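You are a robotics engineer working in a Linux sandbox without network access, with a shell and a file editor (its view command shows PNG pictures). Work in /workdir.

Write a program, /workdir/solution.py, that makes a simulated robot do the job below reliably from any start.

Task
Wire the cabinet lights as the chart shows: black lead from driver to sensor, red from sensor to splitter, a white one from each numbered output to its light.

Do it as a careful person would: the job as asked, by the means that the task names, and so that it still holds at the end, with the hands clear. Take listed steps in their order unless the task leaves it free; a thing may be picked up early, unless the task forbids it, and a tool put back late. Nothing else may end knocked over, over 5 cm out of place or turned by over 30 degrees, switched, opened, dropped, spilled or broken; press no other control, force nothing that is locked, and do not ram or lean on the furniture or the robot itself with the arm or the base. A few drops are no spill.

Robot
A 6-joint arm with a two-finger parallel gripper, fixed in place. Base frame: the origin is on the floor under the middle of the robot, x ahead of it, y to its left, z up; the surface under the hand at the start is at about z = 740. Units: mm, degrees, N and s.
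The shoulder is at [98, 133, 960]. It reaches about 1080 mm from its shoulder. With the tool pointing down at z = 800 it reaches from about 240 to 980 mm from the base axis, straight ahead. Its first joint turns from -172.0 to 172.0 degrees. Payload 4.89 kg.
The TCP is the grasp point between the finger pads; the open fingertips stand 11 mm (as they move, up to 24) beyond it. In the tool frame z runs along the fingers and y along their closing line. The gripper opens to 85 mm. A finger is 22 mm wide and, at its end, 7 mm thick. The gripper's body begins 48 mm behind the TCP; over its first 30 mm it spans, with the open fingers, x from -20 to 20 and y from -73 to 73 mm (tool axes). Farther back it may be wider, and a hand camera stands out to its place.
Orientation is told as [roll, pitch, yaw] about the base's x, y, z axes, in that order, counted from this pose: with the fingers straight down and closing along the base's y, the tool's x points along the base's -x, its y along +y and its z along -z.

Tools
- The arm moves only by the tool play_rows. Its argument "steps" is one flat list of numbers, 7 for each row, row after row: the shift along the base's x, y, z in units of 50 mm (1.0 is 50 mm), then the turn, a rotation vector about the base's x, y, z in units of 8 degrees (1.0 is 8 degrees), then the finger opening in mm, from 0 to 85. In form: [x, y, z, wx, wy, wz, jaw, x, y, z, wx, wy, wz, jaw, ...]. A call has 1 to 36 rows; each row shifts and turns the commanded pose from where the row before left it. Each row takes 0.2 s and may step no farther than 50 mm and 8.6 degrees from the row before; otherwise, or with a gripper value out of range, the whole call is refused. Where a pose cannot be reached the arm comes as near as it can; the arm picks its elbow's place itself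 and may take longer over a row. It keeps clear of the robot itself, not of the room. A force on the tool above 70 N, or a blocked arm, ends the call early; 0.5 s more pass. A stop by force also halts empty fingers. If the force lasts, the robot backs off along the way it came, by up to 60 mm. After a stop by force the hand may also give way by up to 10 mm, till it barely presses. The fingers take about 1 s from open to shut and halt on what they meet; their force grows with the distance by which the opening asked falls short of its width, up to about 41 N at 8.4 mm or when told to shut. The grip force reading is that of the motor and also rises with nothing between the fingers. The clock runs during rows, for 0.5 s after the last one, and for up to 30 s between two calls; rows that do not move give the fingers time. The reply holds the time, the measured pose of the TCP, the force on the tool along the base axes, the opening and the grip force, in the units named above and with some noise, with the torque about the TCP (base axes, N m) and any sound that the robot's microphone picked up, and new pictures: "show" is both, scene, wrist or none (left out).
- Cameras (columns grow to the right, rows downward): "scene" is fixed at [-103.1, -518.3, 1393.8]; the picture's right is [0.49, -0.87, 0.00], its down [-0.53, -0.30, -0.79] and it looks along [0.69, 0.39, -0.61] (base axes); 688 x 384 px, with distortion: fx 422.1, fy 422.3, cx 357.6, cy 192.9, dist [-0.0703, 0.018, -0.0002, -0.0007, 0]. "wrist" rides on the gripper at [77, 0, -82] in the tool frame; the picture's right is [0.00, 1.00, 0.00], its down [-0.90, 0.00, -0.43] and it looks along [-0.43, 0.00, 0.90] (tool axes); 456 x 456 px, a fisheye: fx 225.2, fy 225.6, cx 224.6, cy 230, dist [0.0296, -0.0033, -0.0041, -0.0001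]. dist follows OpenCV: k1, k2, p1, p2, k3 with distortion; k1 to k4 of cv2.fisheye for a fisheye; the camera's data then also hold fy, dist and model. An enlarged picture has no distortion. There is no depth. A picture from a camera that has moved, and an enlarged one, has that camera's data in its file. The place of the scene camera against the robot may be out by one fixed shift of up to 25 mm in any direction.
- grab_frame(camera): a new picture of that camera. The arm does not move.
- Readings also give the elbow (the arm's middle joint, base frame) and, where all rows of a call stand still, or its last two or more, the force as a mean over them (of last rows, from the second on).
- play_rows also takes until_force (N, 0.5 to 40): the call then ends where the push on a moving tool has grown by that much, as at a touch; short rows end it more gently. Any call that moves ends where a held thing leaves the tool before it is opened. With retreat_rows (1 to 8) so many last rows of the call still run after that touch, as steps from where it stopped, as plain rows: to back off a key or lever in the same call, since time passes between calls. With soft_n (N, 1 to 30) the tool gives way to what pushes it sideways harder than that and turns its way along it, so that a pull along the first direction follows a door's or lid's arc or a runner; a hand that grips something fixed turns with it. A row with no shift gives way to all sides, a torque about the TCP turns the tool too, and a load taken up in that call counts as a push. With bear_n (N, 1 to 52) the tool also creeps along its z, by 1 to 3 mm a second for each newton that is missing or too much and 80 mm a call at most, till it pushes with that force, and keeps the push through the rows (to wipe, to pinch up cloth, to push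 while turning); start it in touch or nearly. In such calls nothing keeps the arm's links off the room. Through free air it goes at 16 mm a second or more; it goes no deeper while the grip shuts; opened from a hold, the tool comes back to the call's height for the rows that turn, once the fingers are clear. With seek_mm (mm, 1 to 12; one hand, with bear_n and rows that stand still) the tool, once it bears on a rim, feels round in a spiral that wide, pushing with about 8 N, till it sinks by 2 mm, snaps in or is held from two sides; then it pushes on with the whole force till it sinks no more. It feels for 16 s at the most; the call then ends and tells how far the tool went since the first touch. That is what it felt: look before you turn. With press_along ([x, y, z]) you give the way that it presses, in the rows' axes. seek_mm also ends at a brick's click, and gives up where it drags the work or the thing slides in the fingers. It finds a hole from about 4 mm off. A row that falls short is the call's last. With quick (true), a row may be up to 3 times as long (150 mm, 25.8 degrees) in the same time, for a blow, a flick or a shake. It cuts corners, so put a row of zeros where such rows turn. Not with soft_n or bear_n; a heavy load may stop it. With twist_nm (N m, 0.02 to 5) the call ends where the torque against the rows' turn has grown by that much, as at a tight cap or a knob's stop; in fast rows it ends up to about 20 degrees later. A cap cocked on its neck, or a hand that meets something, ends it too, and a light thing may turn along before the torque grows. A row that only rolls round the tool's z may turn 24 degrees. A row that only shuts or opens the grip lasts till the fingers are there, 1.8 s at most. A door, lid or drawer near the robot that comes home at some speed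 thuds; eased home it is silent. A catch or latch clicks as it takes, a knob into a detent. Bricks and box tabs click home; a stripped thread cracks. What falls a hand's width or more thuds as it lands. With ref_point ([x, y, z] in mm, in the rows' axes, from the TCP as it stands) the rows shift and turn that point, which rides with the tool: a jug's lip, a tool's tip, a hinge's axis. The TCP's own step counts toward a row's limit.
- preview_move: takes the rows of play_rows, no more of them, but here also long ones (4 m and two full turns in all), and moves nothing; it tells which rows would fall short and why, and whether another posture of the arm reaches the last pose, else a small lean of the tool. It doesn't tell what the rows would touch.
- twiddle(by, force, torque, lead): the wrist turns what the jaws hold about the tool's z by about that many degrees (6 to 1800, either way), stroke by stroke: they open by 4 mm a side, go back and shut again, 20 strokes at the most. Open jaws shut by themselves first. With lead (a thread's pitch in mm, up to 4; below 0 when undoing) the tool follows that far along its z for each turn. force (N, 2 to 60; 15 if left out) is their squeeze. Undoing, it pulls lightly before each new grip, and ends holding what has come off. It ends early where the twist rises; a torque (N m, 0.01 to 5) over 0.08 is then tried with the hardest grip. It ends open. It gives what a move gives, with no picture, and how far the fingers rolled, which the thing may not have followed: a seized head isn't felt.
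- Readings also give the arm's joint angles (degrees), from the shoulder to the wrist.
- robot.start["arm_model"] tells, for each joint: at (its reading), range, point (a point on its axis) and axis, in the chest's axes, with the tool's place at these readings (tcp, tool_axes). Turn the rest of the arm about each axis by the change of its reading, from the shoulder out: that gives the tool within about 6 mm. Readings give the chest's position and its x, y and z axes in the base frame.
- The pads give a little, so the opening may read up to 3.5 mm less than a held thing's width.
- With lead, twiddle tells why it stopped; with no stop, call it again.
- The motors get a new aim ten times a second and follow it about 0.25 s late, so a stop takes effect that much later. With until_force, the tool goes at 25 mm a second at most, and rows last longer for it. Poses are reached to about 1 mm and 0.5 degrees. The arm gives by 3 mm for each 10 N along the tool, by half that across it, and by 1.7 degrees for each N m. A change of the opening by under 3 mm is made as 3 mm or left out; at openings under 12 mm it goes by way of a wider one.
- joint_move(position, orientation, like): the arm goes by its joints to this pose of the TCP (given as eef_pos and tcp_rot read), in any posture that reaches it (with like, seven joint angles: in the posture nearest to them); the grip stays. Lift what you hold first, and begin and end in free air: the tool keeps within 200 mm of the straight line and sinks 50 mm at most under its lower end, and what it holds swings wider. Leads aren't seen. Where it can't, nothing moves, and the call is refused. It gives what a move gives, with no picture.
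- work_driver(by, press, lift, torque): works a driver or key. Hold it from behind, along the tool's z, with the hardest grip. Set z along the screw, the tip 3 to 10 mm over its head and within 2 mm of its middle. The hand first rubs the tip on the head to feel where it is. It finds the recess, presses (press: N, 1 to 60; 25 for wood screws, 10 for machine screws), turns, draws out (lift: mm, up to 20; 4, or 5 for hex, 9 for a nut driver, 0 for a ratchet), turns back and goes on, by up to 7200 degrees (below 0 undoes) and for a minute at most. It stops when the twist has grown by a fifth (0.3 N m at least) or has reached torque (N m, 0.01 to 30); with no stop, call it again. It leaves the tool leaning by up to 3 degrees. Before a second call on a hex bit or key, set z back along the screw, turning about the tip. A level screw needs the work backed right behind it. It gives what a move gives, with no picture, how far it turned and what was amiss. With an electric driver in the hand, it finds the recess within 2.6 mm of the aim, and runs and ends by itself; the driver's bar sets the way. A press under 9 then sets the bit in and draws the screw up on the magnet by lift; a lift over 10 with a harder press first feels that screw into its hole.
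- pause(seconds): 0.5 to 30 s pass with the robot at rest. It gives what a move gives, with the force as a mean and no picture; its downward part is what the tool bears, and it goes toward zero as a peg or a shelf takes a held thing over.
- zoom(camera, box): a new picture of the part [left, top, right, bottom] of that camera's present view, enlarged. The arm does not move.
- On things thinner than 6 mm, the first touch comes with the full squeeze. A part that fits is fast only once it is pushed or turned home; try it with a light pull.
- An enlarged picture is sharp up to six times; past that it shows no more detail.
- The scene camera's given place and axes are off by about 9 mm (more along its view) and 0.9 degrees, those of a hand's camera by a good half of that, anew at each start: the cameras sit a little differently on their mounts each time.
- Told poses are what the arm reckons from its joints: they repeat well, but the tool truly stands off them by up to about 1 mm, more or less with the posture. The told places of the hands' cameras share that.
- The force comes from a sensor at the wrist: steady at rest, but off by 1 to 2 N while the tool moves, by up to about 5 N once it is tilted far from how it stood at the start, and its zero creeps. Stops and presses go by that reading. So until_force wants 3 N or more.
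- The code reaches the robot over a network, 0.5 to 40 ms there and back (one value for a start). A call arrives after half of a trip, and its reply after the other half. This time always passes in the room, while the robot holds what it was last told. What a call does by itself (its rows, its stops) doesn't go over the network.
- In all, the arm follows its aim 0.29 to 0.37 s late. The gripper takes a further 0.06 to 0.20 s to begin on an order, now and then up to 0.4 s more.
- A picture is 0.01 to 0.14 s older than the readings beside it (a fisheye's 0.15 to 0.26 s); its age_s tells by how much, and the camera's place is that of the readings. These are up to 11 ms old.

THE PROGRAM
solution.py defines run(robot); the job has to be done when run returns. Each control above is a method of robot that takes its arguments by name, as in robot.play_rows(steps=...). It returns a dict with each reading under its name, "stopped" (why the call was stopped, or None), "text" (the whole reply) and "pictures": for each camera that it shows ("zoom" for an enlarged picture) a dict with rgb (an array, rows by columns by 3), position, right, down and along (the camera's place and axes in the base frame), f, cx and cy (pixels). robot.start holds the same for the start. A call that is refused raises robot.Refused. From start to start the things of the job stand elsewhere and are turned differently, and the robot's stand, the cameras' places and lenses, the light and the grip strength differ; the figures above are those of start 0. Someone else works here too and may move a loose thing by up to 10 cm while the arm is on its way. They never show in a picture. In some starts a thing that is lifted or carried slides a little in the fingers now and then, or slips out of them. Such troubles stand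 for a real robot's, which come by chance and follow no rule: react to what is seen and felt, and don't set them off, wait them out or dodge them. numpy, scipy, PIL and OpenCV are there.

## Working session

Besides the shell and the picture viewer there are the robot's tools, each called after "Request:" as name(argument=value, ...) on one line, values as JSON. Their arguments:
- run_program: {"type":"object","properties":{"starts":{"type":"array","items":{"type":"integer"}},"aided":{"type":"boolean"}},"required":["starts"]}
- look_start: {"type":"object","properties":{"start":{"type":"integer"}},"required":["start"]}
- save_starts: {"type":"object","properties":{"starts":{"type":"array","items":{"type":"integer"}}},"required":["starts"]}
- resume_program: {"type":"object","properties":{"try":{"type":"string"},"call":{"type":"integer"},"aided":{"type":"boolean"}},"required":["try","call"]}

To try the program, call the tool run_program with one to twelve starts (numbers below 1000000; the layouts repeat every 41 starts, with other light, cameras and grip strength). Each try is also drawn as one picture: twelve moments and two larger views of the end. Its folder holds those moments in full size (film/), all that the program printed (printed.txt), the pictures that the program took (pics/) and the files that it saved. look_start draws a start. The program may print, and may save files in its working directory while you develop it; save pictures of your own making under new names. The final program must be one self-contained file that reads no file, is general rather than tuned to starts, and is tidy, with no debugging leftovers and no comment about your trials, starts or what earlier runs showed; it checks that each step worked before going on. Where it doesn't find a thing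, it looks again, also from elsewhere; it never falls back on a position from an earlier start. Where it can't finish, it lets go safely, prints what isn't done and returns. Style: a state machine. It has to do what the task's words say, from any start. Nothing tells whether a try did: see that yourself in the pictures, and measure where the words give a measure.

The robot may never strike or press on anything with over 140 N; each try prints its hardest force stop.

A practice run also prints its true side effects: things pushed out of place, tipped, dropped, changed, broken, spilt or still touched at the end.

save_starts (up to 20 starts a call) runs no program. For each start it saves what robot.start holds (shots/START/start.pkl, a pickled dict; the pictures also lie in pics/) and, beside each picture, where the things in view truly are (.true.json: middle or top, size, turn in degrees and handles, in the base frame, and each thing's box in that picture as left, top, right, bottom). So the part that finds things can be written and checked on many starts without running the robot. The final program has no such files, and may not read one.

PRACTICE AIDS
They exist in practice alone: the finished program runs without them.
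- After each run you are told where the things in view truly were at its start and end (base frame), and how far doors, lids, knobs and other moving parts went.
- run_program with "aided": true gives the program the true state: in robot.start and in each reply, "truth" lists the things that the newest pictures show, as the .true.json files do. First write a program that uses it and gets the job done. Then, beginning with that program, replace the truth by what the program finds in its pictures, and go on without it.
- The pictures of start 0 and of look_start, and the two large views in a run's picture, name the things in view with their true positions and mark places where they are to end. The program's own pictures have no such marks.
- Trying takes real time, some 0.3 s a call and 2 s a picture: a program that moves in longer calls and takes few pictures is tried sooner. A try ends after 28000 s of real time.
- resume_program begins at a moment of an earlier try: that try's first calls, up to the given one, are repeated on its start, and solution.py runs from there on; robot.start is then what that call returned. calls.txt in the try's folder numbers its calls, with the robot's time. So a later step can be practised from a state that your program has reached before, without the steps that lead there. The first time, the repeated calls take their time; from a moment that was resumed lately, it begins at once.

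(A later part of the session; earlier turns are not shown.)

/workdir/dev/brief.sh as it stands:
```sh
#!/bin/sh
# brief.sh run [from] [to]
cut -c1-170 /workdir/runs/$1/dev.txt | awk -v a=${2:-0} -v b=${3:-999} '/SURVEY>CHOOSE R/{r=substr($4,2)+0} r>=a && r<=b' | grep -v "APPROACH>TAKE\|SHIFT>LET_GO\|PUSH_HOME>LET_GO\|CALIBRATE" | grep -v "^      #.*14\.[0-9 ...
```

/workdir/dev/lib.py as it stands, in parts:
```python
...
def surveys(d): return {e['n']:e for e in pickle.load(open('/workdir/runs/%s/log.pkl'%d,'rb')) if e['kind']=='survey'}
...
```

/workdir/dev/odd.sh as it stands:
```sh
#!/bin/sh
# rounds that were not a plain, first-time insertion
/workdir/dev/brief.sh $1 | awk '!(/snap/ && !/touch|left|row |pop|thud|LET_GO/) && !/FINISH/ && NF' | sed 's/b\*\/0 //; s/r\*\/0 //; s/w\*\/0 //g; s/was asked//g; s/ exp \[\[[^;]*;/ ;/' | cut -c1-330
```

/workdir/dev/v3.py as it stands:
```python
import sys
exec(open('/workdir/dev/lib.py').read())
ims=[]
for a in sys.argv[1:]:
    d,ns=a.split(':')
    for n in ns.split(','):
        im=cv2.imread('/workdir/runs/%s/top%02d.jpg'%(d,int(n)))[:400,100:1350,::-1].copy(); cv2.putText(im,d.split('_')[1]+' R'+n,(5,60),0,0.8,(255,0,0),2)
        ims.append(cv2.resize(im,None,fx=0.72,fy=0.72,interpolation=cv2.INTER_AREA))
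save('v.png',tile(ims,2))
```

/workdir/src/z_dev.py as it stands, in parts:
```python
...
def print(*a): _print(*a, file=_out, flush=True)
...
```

Request:
run_program(starts=[115,117,121])

```text
start 115: the program ran to its end; ended at 769 s after 423 calls; force stops 0; side effects: none; picture: runs/022_start115/film.png
truly, at the start (base frame, mm): black lead middle [578.0, 604.0, 745.0]; black plug middle [590.0, 730.0, 747.0], turned -165.0 degrees; black plug middle [554.0, 480.0, 747.0], turned -104.0 degrees; red lead middle [577.0, 225.0, 743.0]; red plug middle [567.0, 362.0, 747.0], turned -72.0 degrees; red plug middle [588.0, 89.0, 747.0], turned -64.0 degrees; white lead middle [584.0, 489.0, 742.0]; white plug middle [552.0, 754.0, 747.0], turned -65.0 degrees; white plug middle [615.0, 224.0, 747.0], turned -61.0 degrees; white lead middle [525.0, 216.0, 742.0]; white plug middle [537.0, 483.0, 747.0], turned -91.0 degrees; white plug middle [511.0, -50.0, 747.0], turned -82.0 degrees; white lead middle [467.0, 383.0, 742.0]; white plug middle [430.0, 647.0, 747.0], turned -64.0 degrees; white plug middle [508.0, 120.0, 747.0], turned -69.0 degrees; white lead middle [429.0, 334.0, 743.0]
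truly, at the end (base frame, mm): black lead middle [541.0, 633.0, 773.0]; black plug middle [612.0, 675.0, 777.0], turned 93.0 degrees; black plug middle [611.0, 595.0, 777.0], turned -90.0 degrees; red lead middle [537.0, 511.0, 767.0]; red plug middle [612.0, 555.0, 777.0], turned -65.0 degrees; red plug middle [612.0, 475.0, 777.0], turned -90.0 degrees; white lead middle [483.0, 259.0, 755.0]; white plug middle [611.0, 140.0, 776.0], turned 15.0 degrees; white plug middle [611.0, 386.0, 776.0], turned 90.0 degrees; white lead middle [479.0, 316.0, 757.0]; white plug middle [612.0, 422.0, 777.0], turned -90.0 degrees; white plug middle [611.0, 225.0, 776.0], turned 175.0 degrees; white lead middle [491.0, 200.0, 756.0]; white plug middle [611.0, 55.0, 777.0], turned 3.0 degrees; white plug middle [612.0, 350.0, 777.0], turned 90.0 degrees; white lead middle [503.0, 136.0, 754.0]
END seated 12 rounds 13 real 1250

start 117: the program ran to its end; ended at 4167 s after 1777 calls; force stops 0; side effects: none; picture: runs/022_start117/film.png
truly, at the start (base frame, mm): black lead middle [458.0, -554.0, 743.0]; black plug middle [584.0, -564.0, 747.0], turned -170.0 degrees; black plug middle [332.0, -543.0, 747.0], turned -172.0 degrees; red lead middle [95.0, -540.0, 743.0]; red plug middle [232.0, -543.0, 747.0], turned -168.0 degrees; red plug middle [-41.0, -539.0, 747.0], turned -160.0 degrees; white lead middle [439.0, -475.0, 742.0]; white plug middle [705.0, -453.0, 747.0], turned -156.0 degrees; white plug middle [173.0, -495.0, 747.0], turned -163.0 degrees; white lead middle [316.0, -378.0, 743.0]; white plug middle [575.0, -346.0, 747.0], turned -77.0 degrees; white plug middle [69.0, -315.0, 747.0], turned 50.0 degrees; white lead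 middle [249.0, -463.0, 743.0]; white plug middle [515.0, -443.0, 747.0], turned -179.0 degrees; white plug middle [-15.0, -484.0, 747.0], turned -167.0 degrees; white lead middle [151.0, -438.0, 743.0]
truly, at the end (base frame, mm): black lead middle [565.0, -522.0, 762.0]; black plug middle [545.0, -562.0, 777.0], turned 0.0 degrees; black plug middle [625.0, -562.0, 777.0], turned 2.0 degrees; red lead middle [451.0, -491.0, 770.0]; red plug middle [505.0, -562.0, 777.0], turned -1.0 degrees; red plug middle [425.0, -562.0, 777.0], turned 6.0 degrees; white lead middle [271.0, -288.0, 722.0]; white plug middle [226.0, -395.0, 749.0], turned -147.0 degrees; white plug middle [276.0, -414.0, 747.0], turned 167.0 degrees; white lead middle [357.0, -469.0, 745.0]; white plug middle [430.0, -321.0, 747.0], turned 42.0 degrees; white plug middle [262.0, -381.0, 747.0], turned 3.0 degrees; white lead middle [202.0, -405.0, 752.0]; white plug middle [387.0, -372.0, 747.0], turned 81.0 degrees; white plug middle [116.0, -521.0, 747.0], turned 165.0 degrees; white lead middle [177.0, -434.0, 764.0]
END seated 4 rounds 61 real 10413

start 121: the program ran to its end; ended at 1114 s after 609 calls; force stops 12, the hardest at 103 N; side effects: none; picture: runs/022_start121/film.png
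truly, at the start (base frame, mm): black lead middle [650.0, -491.0, 743.0]; black plug middle [773.0, -472.0, 747.0], turned -161.0 degrees; black plug middle [524.0, -498.0, 747.0], turned -165.0 degrees; red lead middle [327.0, -439.0, 743.0]; red plug middle [464.0, -441.0, 747.0], turned -166.0 degrees; red plug middle [190.0, -430.0, 747.0], turned -159.0 degrees; white lead middle [629.0, -500.0, 743.0]; white plug middle [895.0, -483.0, 747.0], turned -171.0 degrees; white plug middle [364.0, -514.0, 747.0], turned -144.0 degrees; white lead middle [369.0, -462.0, 743.0]; white plug middle [632.0, -496.0, 752.0], turned -16.0 degrees; white plug middle [103.0, -434.0, 747.0], turned -160.0 degrees; white lead middle [513.0, -450.0, 742.0]; white plug middle [774.0, -401.0, 747.0], turned -152.0 degrees; white plug middle [251.0, -498.0, 747.0], turned -155.0 degrees; white lead middle [457.0, -278.0, 742.0]
truly, at the end (base frame, mm): black lead middle [715.0, -456.0, 799.0]; black plug middle [775.0, -512.0, 777.0], turned -95.0 degrees; black plug middle [695.0, -512.0, 777.0], turned 180.0 degrees; red lead middle [603.0, -441.0, 762.0]; red plug middle [655.0, -512.0, 777.0], turned -120.0 degrees; red plug middle [575.0, -512.0, 777.0], turned 60.0 degrees; white lead middle [252.0, -405.0, 754.0]; white plug middle [414.0, -512.0, 777.0], turned -42.0 degrees; white plug middle [70.0, -512.0, 777.0], turned 0.0 degrees; white lead middle [411.0, -388.0, 756.0]; white plug middle [522.0, -512.0, 777.0], turned 79.0 degrees; white plug middle [325.0, -512.0, 777.0], turned -75.0 degrees; white lead middle [323.0, -402.0, 772.0]; white plug middle [240.0, -510.0, 776.0], turned -63.0 degrees; white plug middle [486.0, -511.0, 777.0], turned 1.0 degrees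; white lead middle [299.0, -392.0, 755.0]
END seated 12 rounds 17 real 2128
```

```bash
cd /workdir; dev/brief.sh 022_start117 5 12 | cut -c1-700; echo; dev/odd.sh 022_start121 | cut -c1-600; python dev/v3.py 022_start115:2,4,5,6,7,8,9,10,11,12,13
```

```text
#89 147s R5 b0.00/999 r0.94/177 w0.55/1 w0.94/96 w0.90/88 w0.91/79 ; SHIFT | cable b [ -3. -219.] h-76 c1.0 j14 g0.0 a0,0 way [-30. 52. 0.] exp [[-21, -205], [0, -19]] ; APPROACH>SURVEY [ -2.7 -218.7] h-76
#96 165s R6 b0.00/999 r0.93/176 w0.54/1 w0.95/93 w0.91/84 w0.90/83 ; SHIFT | cable b [ -9. -190.] h-79 c1.0 j14 g0.0 a0,0 way [-30. 52. 0.] exp [[-15, -203], [0, -21]] ; #100 [ -5.7 -189.3 24.1] [0.5 0.3 1.2] 14.1 13: touch was asked ; TAKE>SHIFT w2.9 z24.1
#112 204s R7 b0.62/111 r0.93/176 w0.55/2 w0.88/91 w0.89/84 w0.90/89 ; sensor in | flanks b [ -66. -240.] h-104 c0.4 j26 g2.0 a-2,0 way [-63,-231,58] [80,-65,58] ; TAKE>CARRY w14.1 z26.3 ; #128 [ 79.6 -14. 56.1] [ 1.2 -10.1 1.6] 14.1 snap 
#138 253s R8 b*/0 r0.93/176 w0.61/68 w0.94/168 w0.85/160 w0.77/65 ; sensor out | flanks r [393. -31.] h178 c1.3 j26 g1.0 a-2,0 (0, -18, 0) way [393,-100,345,178,-15] [300,-140,345,90,-30] [210,-115,182,90,-15] ex ; TAKE>CARRY w15.2 z30.6 ; #163 [121.4 -39. 65.7] [ 0.3 -0.5 0.4] 15.2  ; #164 [121.4 -29.6 61.9] [ 0.2 -0.1 0.1] 15.2  ; #165 [120.6 -28.8 61.7] [-0.1 -0.7 0.3] 15.2  ; #166 [120.6 -19.5 61.9] [ 0.6 -5. 1. ] 15.2  ; #167 [120.5 -14.5 62.1] [ 0.5 -7.8 1.1] 15.2 snap  ; #168 [120.6 -14. 62.1] [ 1.2 -11. 1.6] 15.2  ; #169 [120.6 -14.2 61.9] [ 0.4 -0.7 -0.7] 15.2 
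#177 320s R9 b*/0 r0.90/175 w0.84/172 w0.95/177 w0.60/140 w0.85/152 ; splitter in | flanks r [ 268. -200.] h-16 c0.9 j26 g5.5 a-2,0 way [261,-193,58] [200,-65,58] ; TAKE>CARRY w14.1 z28.9 ; #194 [199.4 -14.4 59. ] [ 1. -15.7 2.2] 14.1 snap 
#204 363s R10 b*/0 r*/0 w0.94/177 w0.61/115 w0.85/172 w0.77/71 ; light 4 | flanks w [ 213. -161.] h175 c0.4 j26 g2.0 a-2,0 way [213,-161,610,175,-30] [310,-140,610,90,-30] [501,-208,326,75,-30] exp [[672, -12 ; TAKE>CARRY w14.1 z26.5 ; #226 [ 676. -116.5 121.2] [ 0.3 0. -0.4] 14.1 row 8 (row 8: the arm would meet the robot's body; short by 14.0 mm and 2.0 degrees) ; #227 [ 676.8 -116.7 121.3] [ 0.4 -0.3 -0.3] 14.1 row 1 (row 1: the arm would meet the robot's body; short by 3.0 mm and 7.0 degrees) ; #228 [ 676.8 -116.7 121.3] [ 0.4 -0.1 -0.3] 14.1 row 1 (row 1: the arm would meet the robot's body; short by 7.0 mm and 7.0 degrees) ; CARRY>LET_GO
#238 448s R11 b*/0 r*/0 w0.73/77 w0.84/172 w0.91/113 w0.82/138 ; light 4 | flanks w [ 61. -229.] h-165 c0.4 j26 g2.0 a-2,0 way [61,-229,610,-165,-30] [250,-160,610,90,-30] [478,-118,314,90,-30] exp [[667, -9 ; TAKE>CARRY w14.1 z26.5 ; #260 [ 676.6 -106.5 113.6] [ 0.5 0.3 -0.3] 14.1 row 7 (row 7: the arm would meet the robot's body; short by 8.0 mm and 0.0 degrees) ; #261 [ 676.4 -106.5 113.8] [ 0.6 0.3 -0.3] 14.1 row 1 (row 1: the arm would meet the robot's body; short by 2.0 mm and 7.0 degrees) ; #262 [ 676.5 -106.5 113.8] [ 0.5 0.2 -0.5] 14.1 row 1 (row 1: the arm would meet the robot's body; short by 5.0 mm and 7.0 degrees) ; CARRY>LET_GO ; #263 [559.4 -96.2 41.9] [-0.3 0.2 2. ] 14.1 36: 
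#271 532s R12 b*/0 r*/0 w0.00/4 w0.90/12 w0.85/144 w0.90/64 ; light 4 | flanks w [ 307. -207.] h120 c0.5 j26 g2.0 a-2,0 way [307,-207,610,120,-30] [330,-160,610,90,-30] [518,-230,332,60,-30] exp [[674, -13 ; #275 [ 308.6 -206.2 37. ] [0.1 0.4 0.2] 25.9 11: touch was asked ; TAKE>LET_GO w25.9 z37.0

#360 638s R11 w0.91/176 ; light 1 | flanks w [ 88. -114.] h85 c0.4 j26 g2.0 a-2,0 way [88,-114,610,85,-60] [130,-160,610,90,-30] [335,-230,304,90,-30] ; #364 [ 87.7 -114.5 27.7] [-0.8 0.8 1.6] 25.9 12: touch  ; #365 [ 87.5 -114.9 28.3] [-1.6 1.2 1.8] 14.0 2: the held thing left the tool ; TAKE>CARRY w14.0 z28.3 ; #367 [ 88.4 -11
#392 686s R12 b0.62/140 w0.67/164 ; #396 [ -0.4 -13.5 55.3] [ 0.6 -1.9 1.9] 14.0 13: touch  ; #404 [119.6 -16.7 55.5] [ 1.4 -3.3 2.3] 14.0 10: touch  ; #412 [199.6 -16. 55.7] [ 0.8 -2. 2. ] 14.0 10: touch  ; #420 [288.7 -16.4 56. ] [ 0.6 -2.6 2.9] 14.0 9: touch  ; #428 [534.6 -16.5 55.5] [ 0.2 -2.4 2.5] 14.0 9: touch  ; #436 [32
#495 904s R14 w0.69/165 ; light 1 | flanks w [517. -99.] h5 c1.6 j26 g2.0 a-2,0 way [517,-100,610,5,-30] [130,-160,610,90,-30] [335,-230,304,90,-30] ; TAKE>CARRY w14.0 z26.6 ; #502 [ 504.1 -100.3 207.3] [-1.9 1.4 -3.9] 14.0 12: touch  ; #504 [504.8 -99.9 210.1] [-3.2 2.7 -7.2] 14.0 2: touch  ; #506 [504.3 -99.5 211.5] [-3.6 3.3 
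#541 983s R15 w0.92/167 ; light 1 | flanks w [466. -80.] h148 c0.4 j26 g2.0 a-2,0 way [466,-100,610,148,-30] [130,-160,610,90,-30] [335,-230,304,90,-30] ; TAKE>CARRY w14.0 z26.2 ; #552 [ 475.3 -104.8 577.3] [ 0.9 0.8 -0.4] 14.0 row 11 (row 11: the arm would meet the robot's body; short by 5.0 mm and 0.0 degrees) ; #572 [449.9 -1
```

View /workdir/dev/v.png

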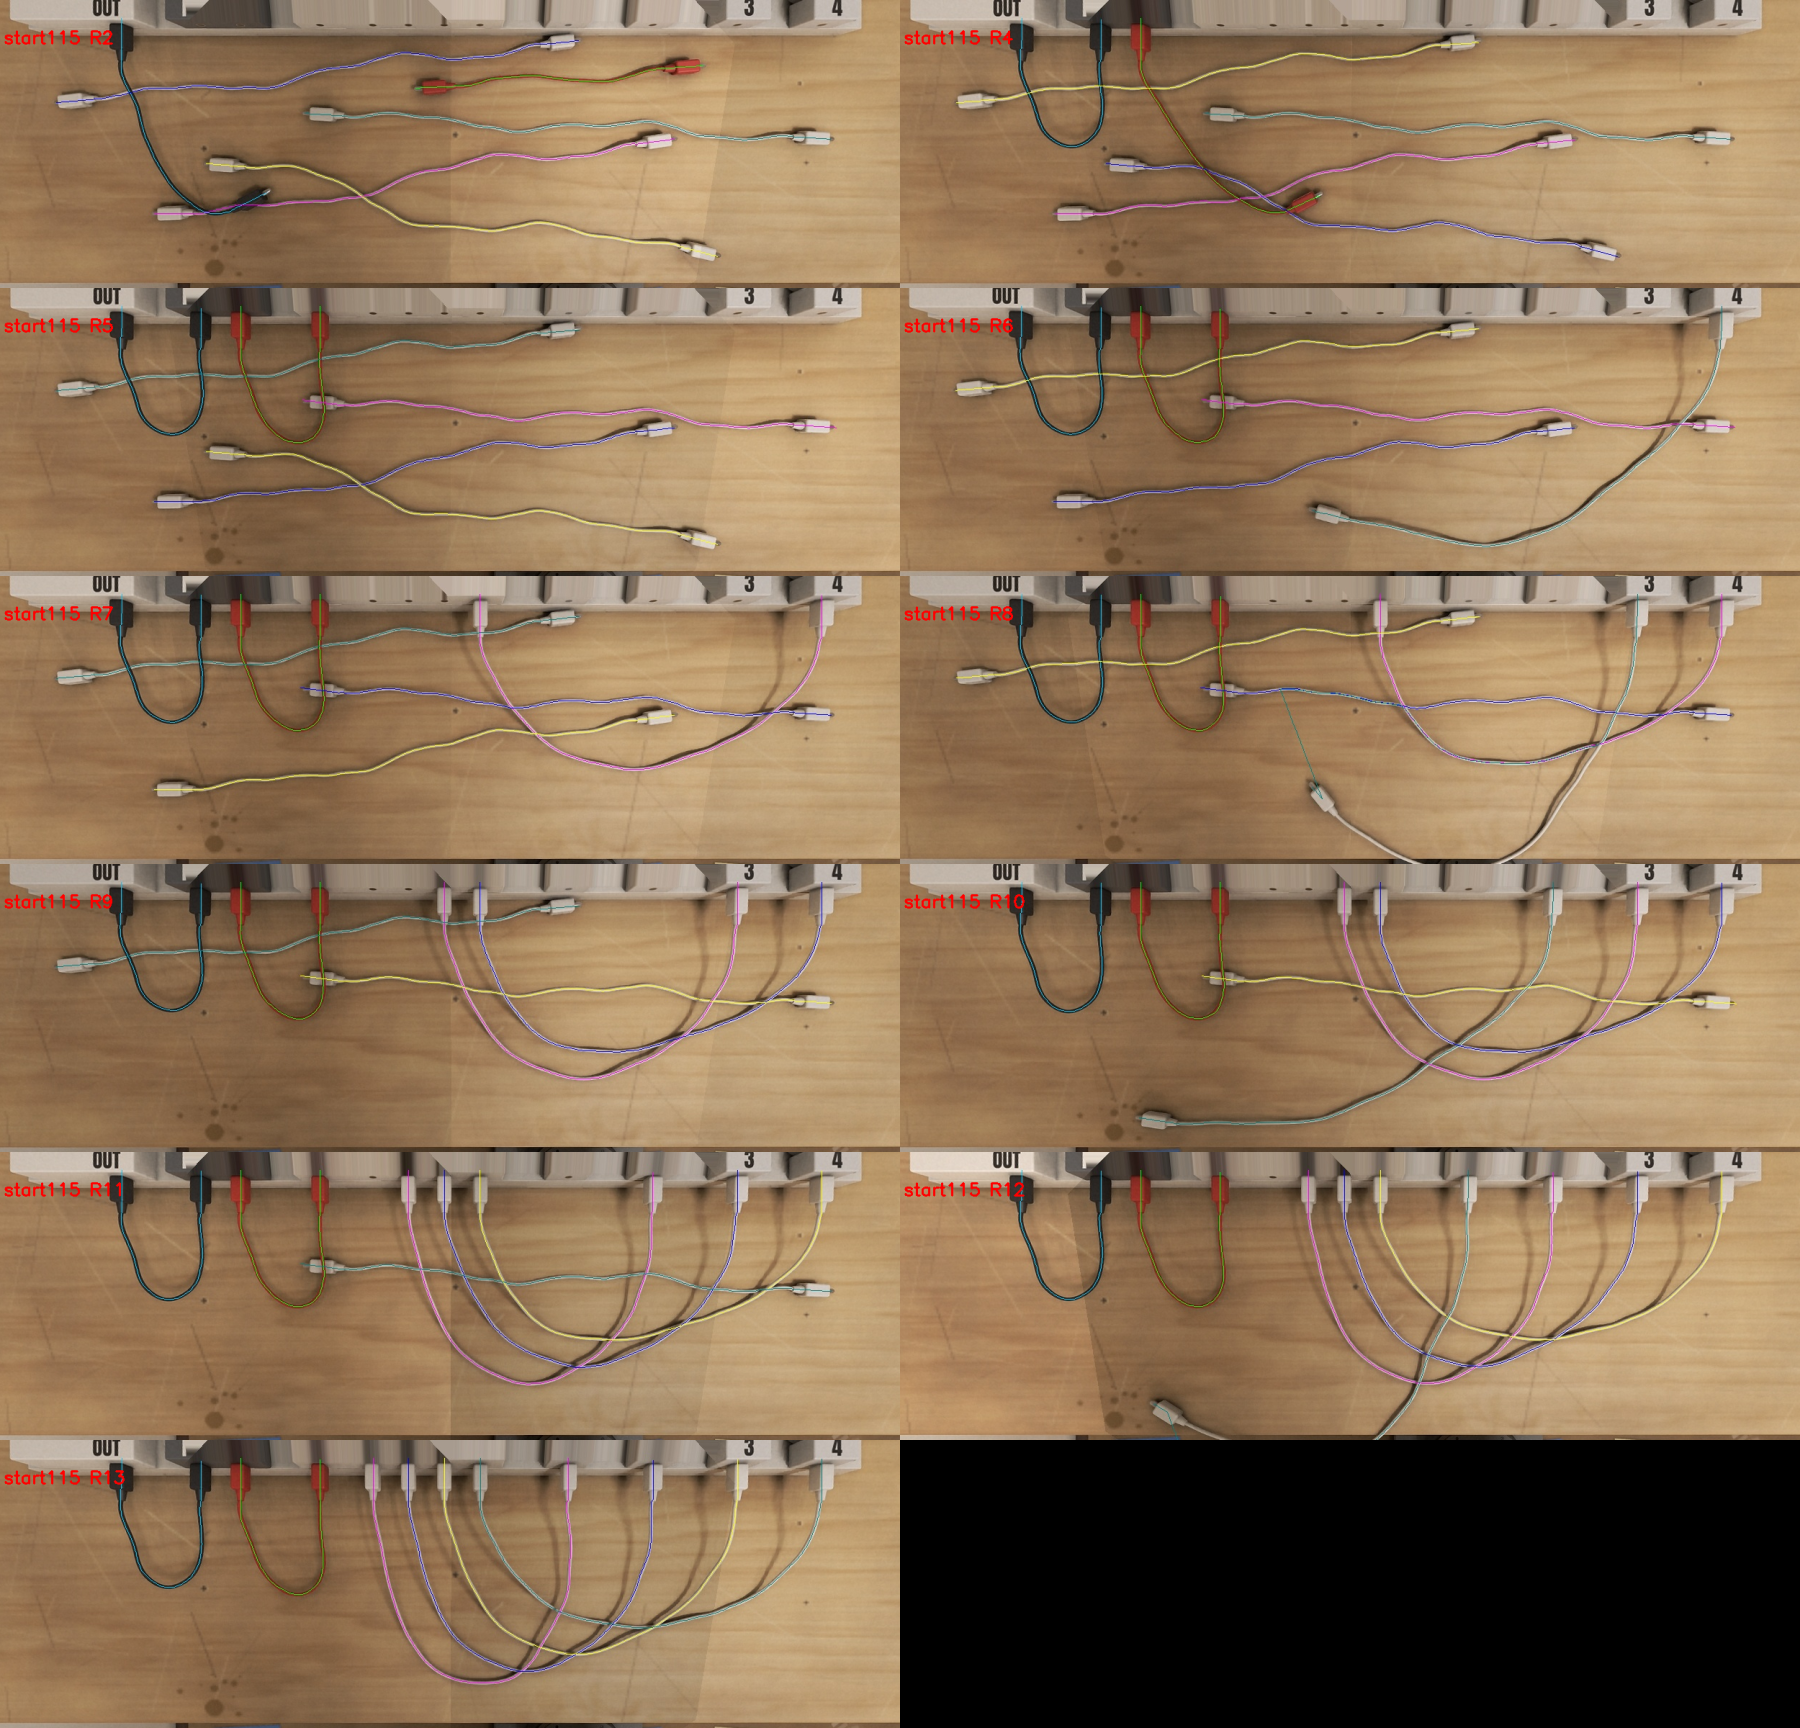

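```bash
cd /workdir; awk '/R11 /,/R12 /' runs/022_start121/dev.txt | cut -c1-190; awk '/R14 /,/R15 /' runs/022_start121/dev.txt | cut -c1-190;  python dev/v3.py 022_start121:2,4,5,6,8,10,11,12,14,15,16,17
```

```text
#360 638s SURVEY>CHOOSE R11 b*/0 r*/0 w*/0 w*/0 w*/0 w0.91/176
#360 638s CHOOSE>APPROACH light 1 | flanks w [  88. -114.] h85 c0.4 j26 g2.0 a-2,0  way [88,-114,610,85,-60] [130,-160,610,90,-30] [335,-230,304,90,-30] exp [[449, -130], [130, -160]]
#362 645s APPROACH>TAKE [  88.1 -112.9] h84
      #364 [  87.7 -114.5   27.7] [-0.8  0.8  1.6] 25.9  stopped in row 12: touch was asked; the commanded pose now lies on the row's line, as far  
      #365 [  87.5 -114.9   28.3] [-1.6  1.2  1.8] 14.0  stopped in row 2: the held thing left the tool; the commanded pose is now the measured one 
#365 652s TAKE>CARRY w14.0 z28.3
      #367 [  88.4 -116.7   81.7] [-0.1  5.8 -2. ] 14.0  stopped in row 3: touch was asked; the commanded pose now lies on the row's line, as far a 
      #369 [  88.5 -114.1   88.5] [-0.7  5.6 -2.3] 14.0  stopped in row 2: touch was asked; the commanded pose now lies on the row's line, as far a 
      #371 [  89.4 -112.5   92.6] [-0.6  6.8 -4. ] 13.6  stopped in row 2: touch was asked; the commanded pose now lies on the row's line, as far a 
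      #373 [  90.1 -103.7  122.4] [ -4.3  10.2 -12.2] 14.3  stopped in row 6: the force on the tool passed its limit at 88 N (the readings are from af 
      #375 [ 92.  -97.2 128. ] [ -5.1  10.  -14.8] 14.3  stopped in row 5: the force on the tool passed its limit at 87 N (the readings are from af 
      #376 [ 94.7 -96.7 129.7] [ -8.3   9.  -14.2] 14.3  stopped in row 4: the force on the tool passed its limit at 90 N (the readings are from af 
      #377 [100.  -99.2 127.4] [-11.6  10.4 -14.3] 14.3  stopped in row 4: the force on the tool passed its limit at 102 N (the readings are from a 
      #379 [ 106.2 -100.7  124. ] [-16.1   9.9 -13. ] 14.3  stopped in row 4: the force on the tool passed its limit at 103 N (the readings are from a 
      #380 [ 113.4 -101.7  118.3] [-19.8  10.9 -11.8] 14.0  stopped in row 4: the force on the tool passed its limit at 96 N (the readings are from af 
      #381 [ 124.9 -101.4  114.7] [-22.7  10.2  -4.7] 13.6 pop stopped in row 4: the force on the tool passed its limit at 97 N (the readings are from af 
      #382 [126.8 -99.7 113.2] [-24.2  10.5  -9.8] 13.6  stopped in row 3: the held thing left the tool; the commanded pose is now the measured one 
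      #383 [126.8 -97.7 108.8] [-16.4   7.2  -6.7] 13.6  stopped in row 2: touch was asked; the commanded pose now lies on the row's line, as far a 
#383 676s CARRY>LET_GO 
      #384 [123.9 -97.7 108.7] [-9.6  4.2  0.3] 14.3  stopped in row 2: touch was asked; the commanded pose now lies on the row's line, as far a 
#392 686s SURVEY>CHOOSE R12 b0.62/140 r*/0 w*/0 w*/0 w*/0 w0.67/164
#495 904s SURVEY>CHOOSE R14 b*/0 r*/0 w*/0 w*/0 w*/0 w0.69/165
#495 904s CHOOSE>APPROACH light 1 | flanks w [517. -99.] h5 c1.6 j26 g2.0 a-2,0  way [517,-100,610,5,-30] [130,-160,610,90,-30] [335,-230,304,90,-30] exp [[449, -130], [130, -160]]
#497 912s APPROACH>TAKE [516.9 -98.7] h5
#500 918s TAKE>CARRY w14.0 z26.6
      #502 [ 504.1 -100.3  207.3] [-1.9  1.4 -3.9] 14.0  stopped in row 12: touch was asked; the commanded pose now lies on the row's line, as far  
      #504 [504.8 -99.9 210.1] [-3.2  2.7 -7.2] 14.0  stopped in row 2: touch was asked; the commanded pose now lies on the row's line, as far a 
      #506 [504.3 -99.5 211.5] [-3.6  3.3 -8.2] 14.0  stopped in row 1: touch was asked; the commanded pose now lies on the row's line, as far a 
      #508 [ 453.9 -105.7  242.3] [  4.9   7.1 -18.9] 14.3  stopped in row 8: the force on the tool passed its limit at 86 N (the readings are from af 
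      #510 [ 431.5 -108.2  247. ] [  8.5   8.  -19.9] 14.3  stopped in row 6: the force on the tool passed its limit at 70 N (the readings are from af 
      #511 [ 417.4 -113.7  242.9] [ 11.    9.1 -22. ] 14.3  stopped in row 5: the force on the tool passed its limit at 88 N (the readings are from af 
      #512 [ 409.2 -125.3  237.1] [ 13.   10.5 -22.6] 14.3  stopped in row 5: the force on the tool passed its limit at 91 N (the readings are from af 
      #514 [ 397.3 -149.8  242.1] [ 1.4  1.3 -1.6] 14.3  stopped in row 5: the force on the tool passed its limit at 88 N (the readings are from af 
      #520 [451.6 -40.5  59.6] [0.1 0.1 0.6] 14.0   
      #521 [449.4 -31.1  56.8] [0.3 0.4 0.2] 14.0   
      #522 [450.5 -30.1  56.8] [0.3 0.4 0.1] 14.0   
      #523 [450.1 -20.9  57.1] [ 0.3 -4.2  0.8] 14.0   
      #524 [450.  -20.4  57.3] [  0.6 -19.7   5.2] 14.0   
      #525 [449.8 -19.9  57.5] [  1.8 -28.1   7.2] 14.0   
      #526 [450.  -19.5  57.7] [  1.  -36.8   9.4] 14.0   
      #527 [450.1 -17.8  57.6] [  1.4 -40.   11.5] 14.0   
      #528 [450.2 -14.5  57.9] [  1.7 -39.5  11.2] 14.0   
      #529 [450.  -10.1  57.9] [  1.2 -37.2  11.4] 14.0   
      #530 [450.  -10.1  57.9] [  1.4 -43.4  12.8] 14.0   
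      #531 [450.  -10.   57.9] [  3.2 -52.8  14.9] 14.0   
      #532 [449.9 -79.6  57.2] [0.2 0.9 0.4] 14.0   
#532 970s PUSH_HOME>LET_GO 
      #533 [449.6 -78.1  32.4] [0.  0.3 0.6] 14.0  stopped in row 8: touch was asked; the commanded pose now lies on the row's line, as far a 
#541 983s SURVEY>CHOOSE R15 b*/0 r*/0 w*/0 w*/0 w*/0 w0.92/167
```

View /workdir/dev/v.png

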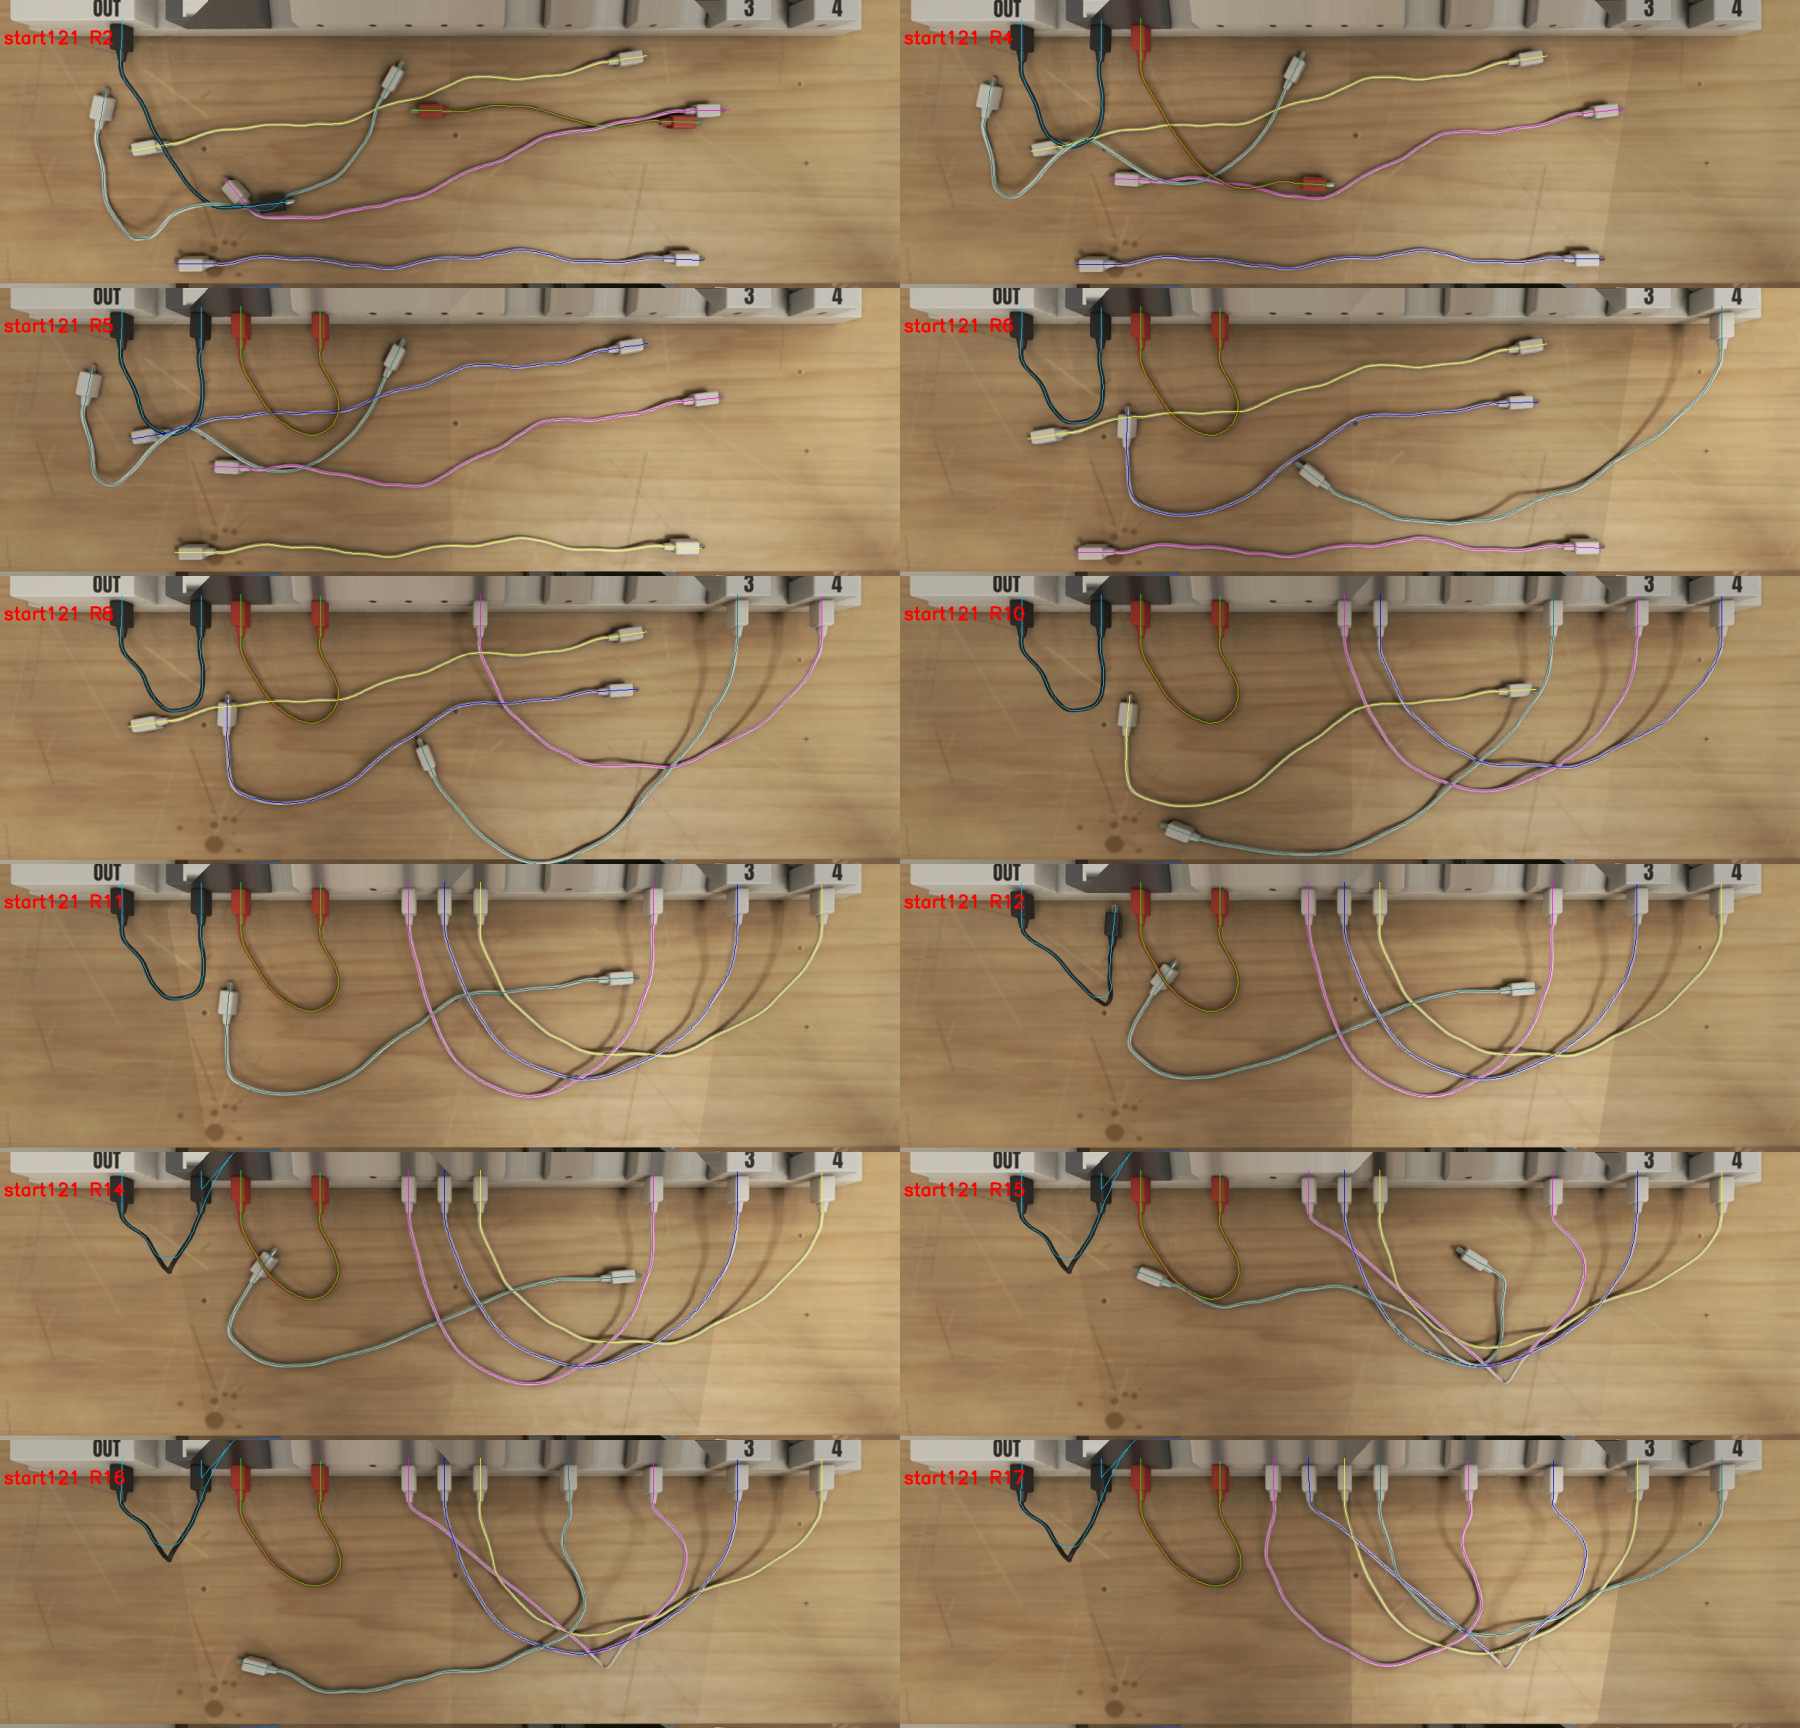

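```bash
cd /workdir; ls runs/022_start115/pics | grep scene | grep png | head -40 | tr '\n' ' '; python - <<'E'
import cv2,glob,numpy as np
f=sorted(glob.glob('/workdir/runs/022_start115/pics/*scene*.png') or glob.glob('/workdir/runs/022_start115/pics/*scene*.jpg'))
print(len(f))
ims=[cv2.imread(x) for x in f]
sel=[ims[i] for i in (2,3,4,5,12,13,14,15,18)if i<len(ims)]
G=np.vstack([np.hstack(sel[k:k+3]) for k in range(0,len(sel)//3*3,3)]); cv2.imwrite('/workdir/dev/v.png',G)
E
```

```text
000_scene.png 036_scene.png 038_scene.png 040_scene.png 043_scene.png 047_scene.png 117_scene.png 119_scene.png 121_scene.png 123_scene.png 127_scene.png 189_scene.png 191_scene.png 193_scene.png 195_scene.png 199_scene.png 259_scene.png 261_scene.png 263_scene.png 265_scene.png 269_scene.png 329_scene.png 331_scene.png 333_scene.png 335_scene.png 339_scene.png 399_scene.png 401_scene.png 403_scene.png 406_scene.png 410_scene.png 31
```

View /workdir/dev/v.png

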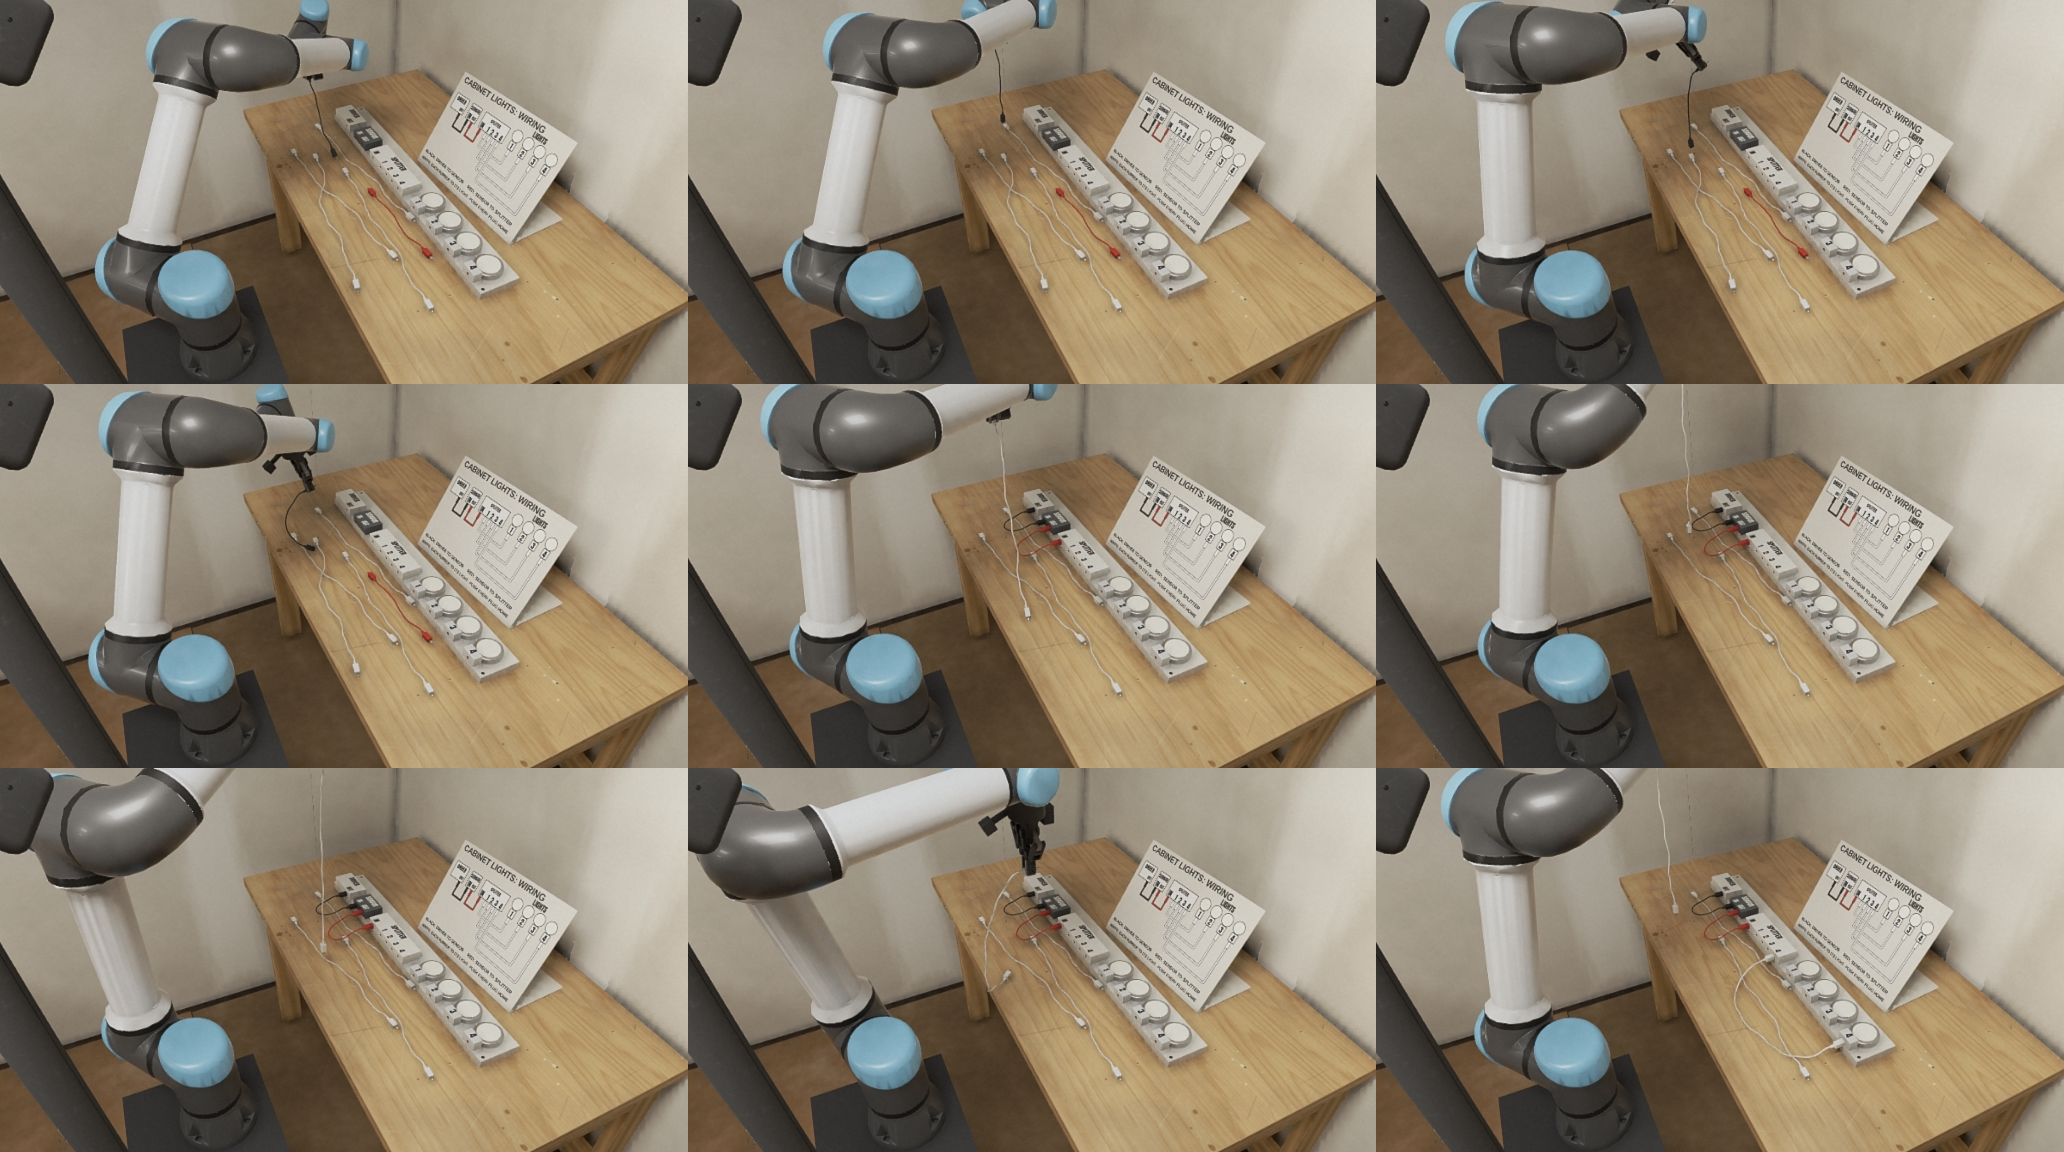

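```bash
cd /workdir; cat > dev/land.py <<'E'
exec(open('/workdir/dev/lib.py').read())
import re
for d in sorted(glob.glob('/workdir/runs/%s*'%sys.argv[1])):
    d=d.split('/')[-1]; S=surveys(d); n=0
    for l in open('/workdir/runs/%s/dev.txt'%d):
        m=re.search(r'CHOOSE R(\d+)',l)
        if m: n=int(m.group(1))
        m=re.search(r'APPROACH (.*?) \|.* exp \[\[.*\], \[(.*?)\]\]',l)
        if m and n+1 in S and m.group(1) in S[n+1]['seated']:
            P=np.array(eval(m.group(2))); pl=S[n+1]['plugs']; a=[p for p in pl if p[1]==m.group(1)][0]; b=[p for p in pl if p[5]==a[6]][0]
            print(d,n,m.group(1),P,b[2][:2].round(),(b[2][:2]-P).round(),round(float(b[3])),round(b[4],2))
E
python dev/land.py 022; dev/brief.sh 022_start117 1 4 | cut -c1-400; python dev/v3.py 022_start117:1,2,4,5,7,10
```

```text
022_start115 1 driver out [ 120 -100] [ 113. -181.] [ -7. -81.] 26 0.86
022_start115 3 sensor out [ 300 -120] [ 280. -184.] [-20. -64.] 24 0.89
022_start115 5 light 4 [ 290 -120] [ 306. -210.] [ 16. -90.] 166 0.91
022_start115 7 light 3 [ 270 -140] [ 300. -206.] [ 30. -66.] 131 0.91
022_start115 9 light 2 [ 130 -200] [ 118. -242.] [-12. -42.] 171 0.88
022_start115 11 light 1 [ 130 -180] [ 130. -247.] [  0. -67.] 148 0.85
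022_start117 1 driver out [  80 -180] [  37. -258.] [-43. -78.] -80 0.0
022_start117 8 sensor out [ 300 -140] [ 268. -200.] [-32. -60.] -16 0.9
022_start121 1 driver out [ 140 -160] [ 135. -185.] [ -5. -25.] 6 0.84
022_start121 3 sensor out [ 300 -120] [ 291. -164.] [ -9. -44.] -4 0.94
022_start121 5 light 4 [ 290 -140] [ 288. -166.] [ -2. -26.] 142 0.87
022_start121 7 light 3 [ 290 -100] [ 304. -161.] [ 14. -61.] 112 0.9
022_start121 9 light 2 [ 130 -160] [ 144. -242.] [ 14. -82.] 159 0.85
022_start121 15 light 1 [ 130 -160] [ 118. -209.] [-12. -49.] 166 0.88

#22 26s R1 b0.66/113 r0.93/126 w0.94/127 w0.61/65 w0.85/122 w0.74/16 ; driver out | flanks b [293. -31.] h-5 c1.3 j26 g1.0 a-2,0 (0, 18, 0) way [293,-100,322,-5,-30] [80,-180,322,90,-30] [40,-195,203,90,-15] exp [[7, ; TAKE>CARRY w15.2 z30.8 ; #47 [ -0.3 -41.7 65.4] [ 0.1 -0.4 -0.1] 15.2  ; #48 [ -1.2 -29.8 62. ] [ 0.5 -0.2 0. ] 15.2  ; #49 [ -1.8 -30.6 62.1] [ 0.2 0.3 -0.3] 15.2  ; #50 [ -1.3 -21
#63 96s R2 b0.00/999 r0.93/177 w0.61/102 w0.94/177 w0.78/25 w0.85/173 ; CHOOSE>SURVEY
#68 102s R3 b0.00/999 r0.85/173 w0.60/116 w0.76/37 w0.92/176 w0.80/170 ; CHOOSE>SURVEY
#73 108s R4 b0.00/999 r0.93/176 w0.94/101 w0.55/53 w0.89/96 w0.91/67 ; SHIFT | cable b [ 27. -202.] h-80 c1.0 j14 g0.0 a0,0 way [-46. 39. 0.] exp [[-2, -213], [0, -20]] ; #77 [ 27.7 -202.4 24.1] [ 0. -0.6 0.5] 14.1 13: touch was asked ; TAKE>SHIFT w2.9 z24.1
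```

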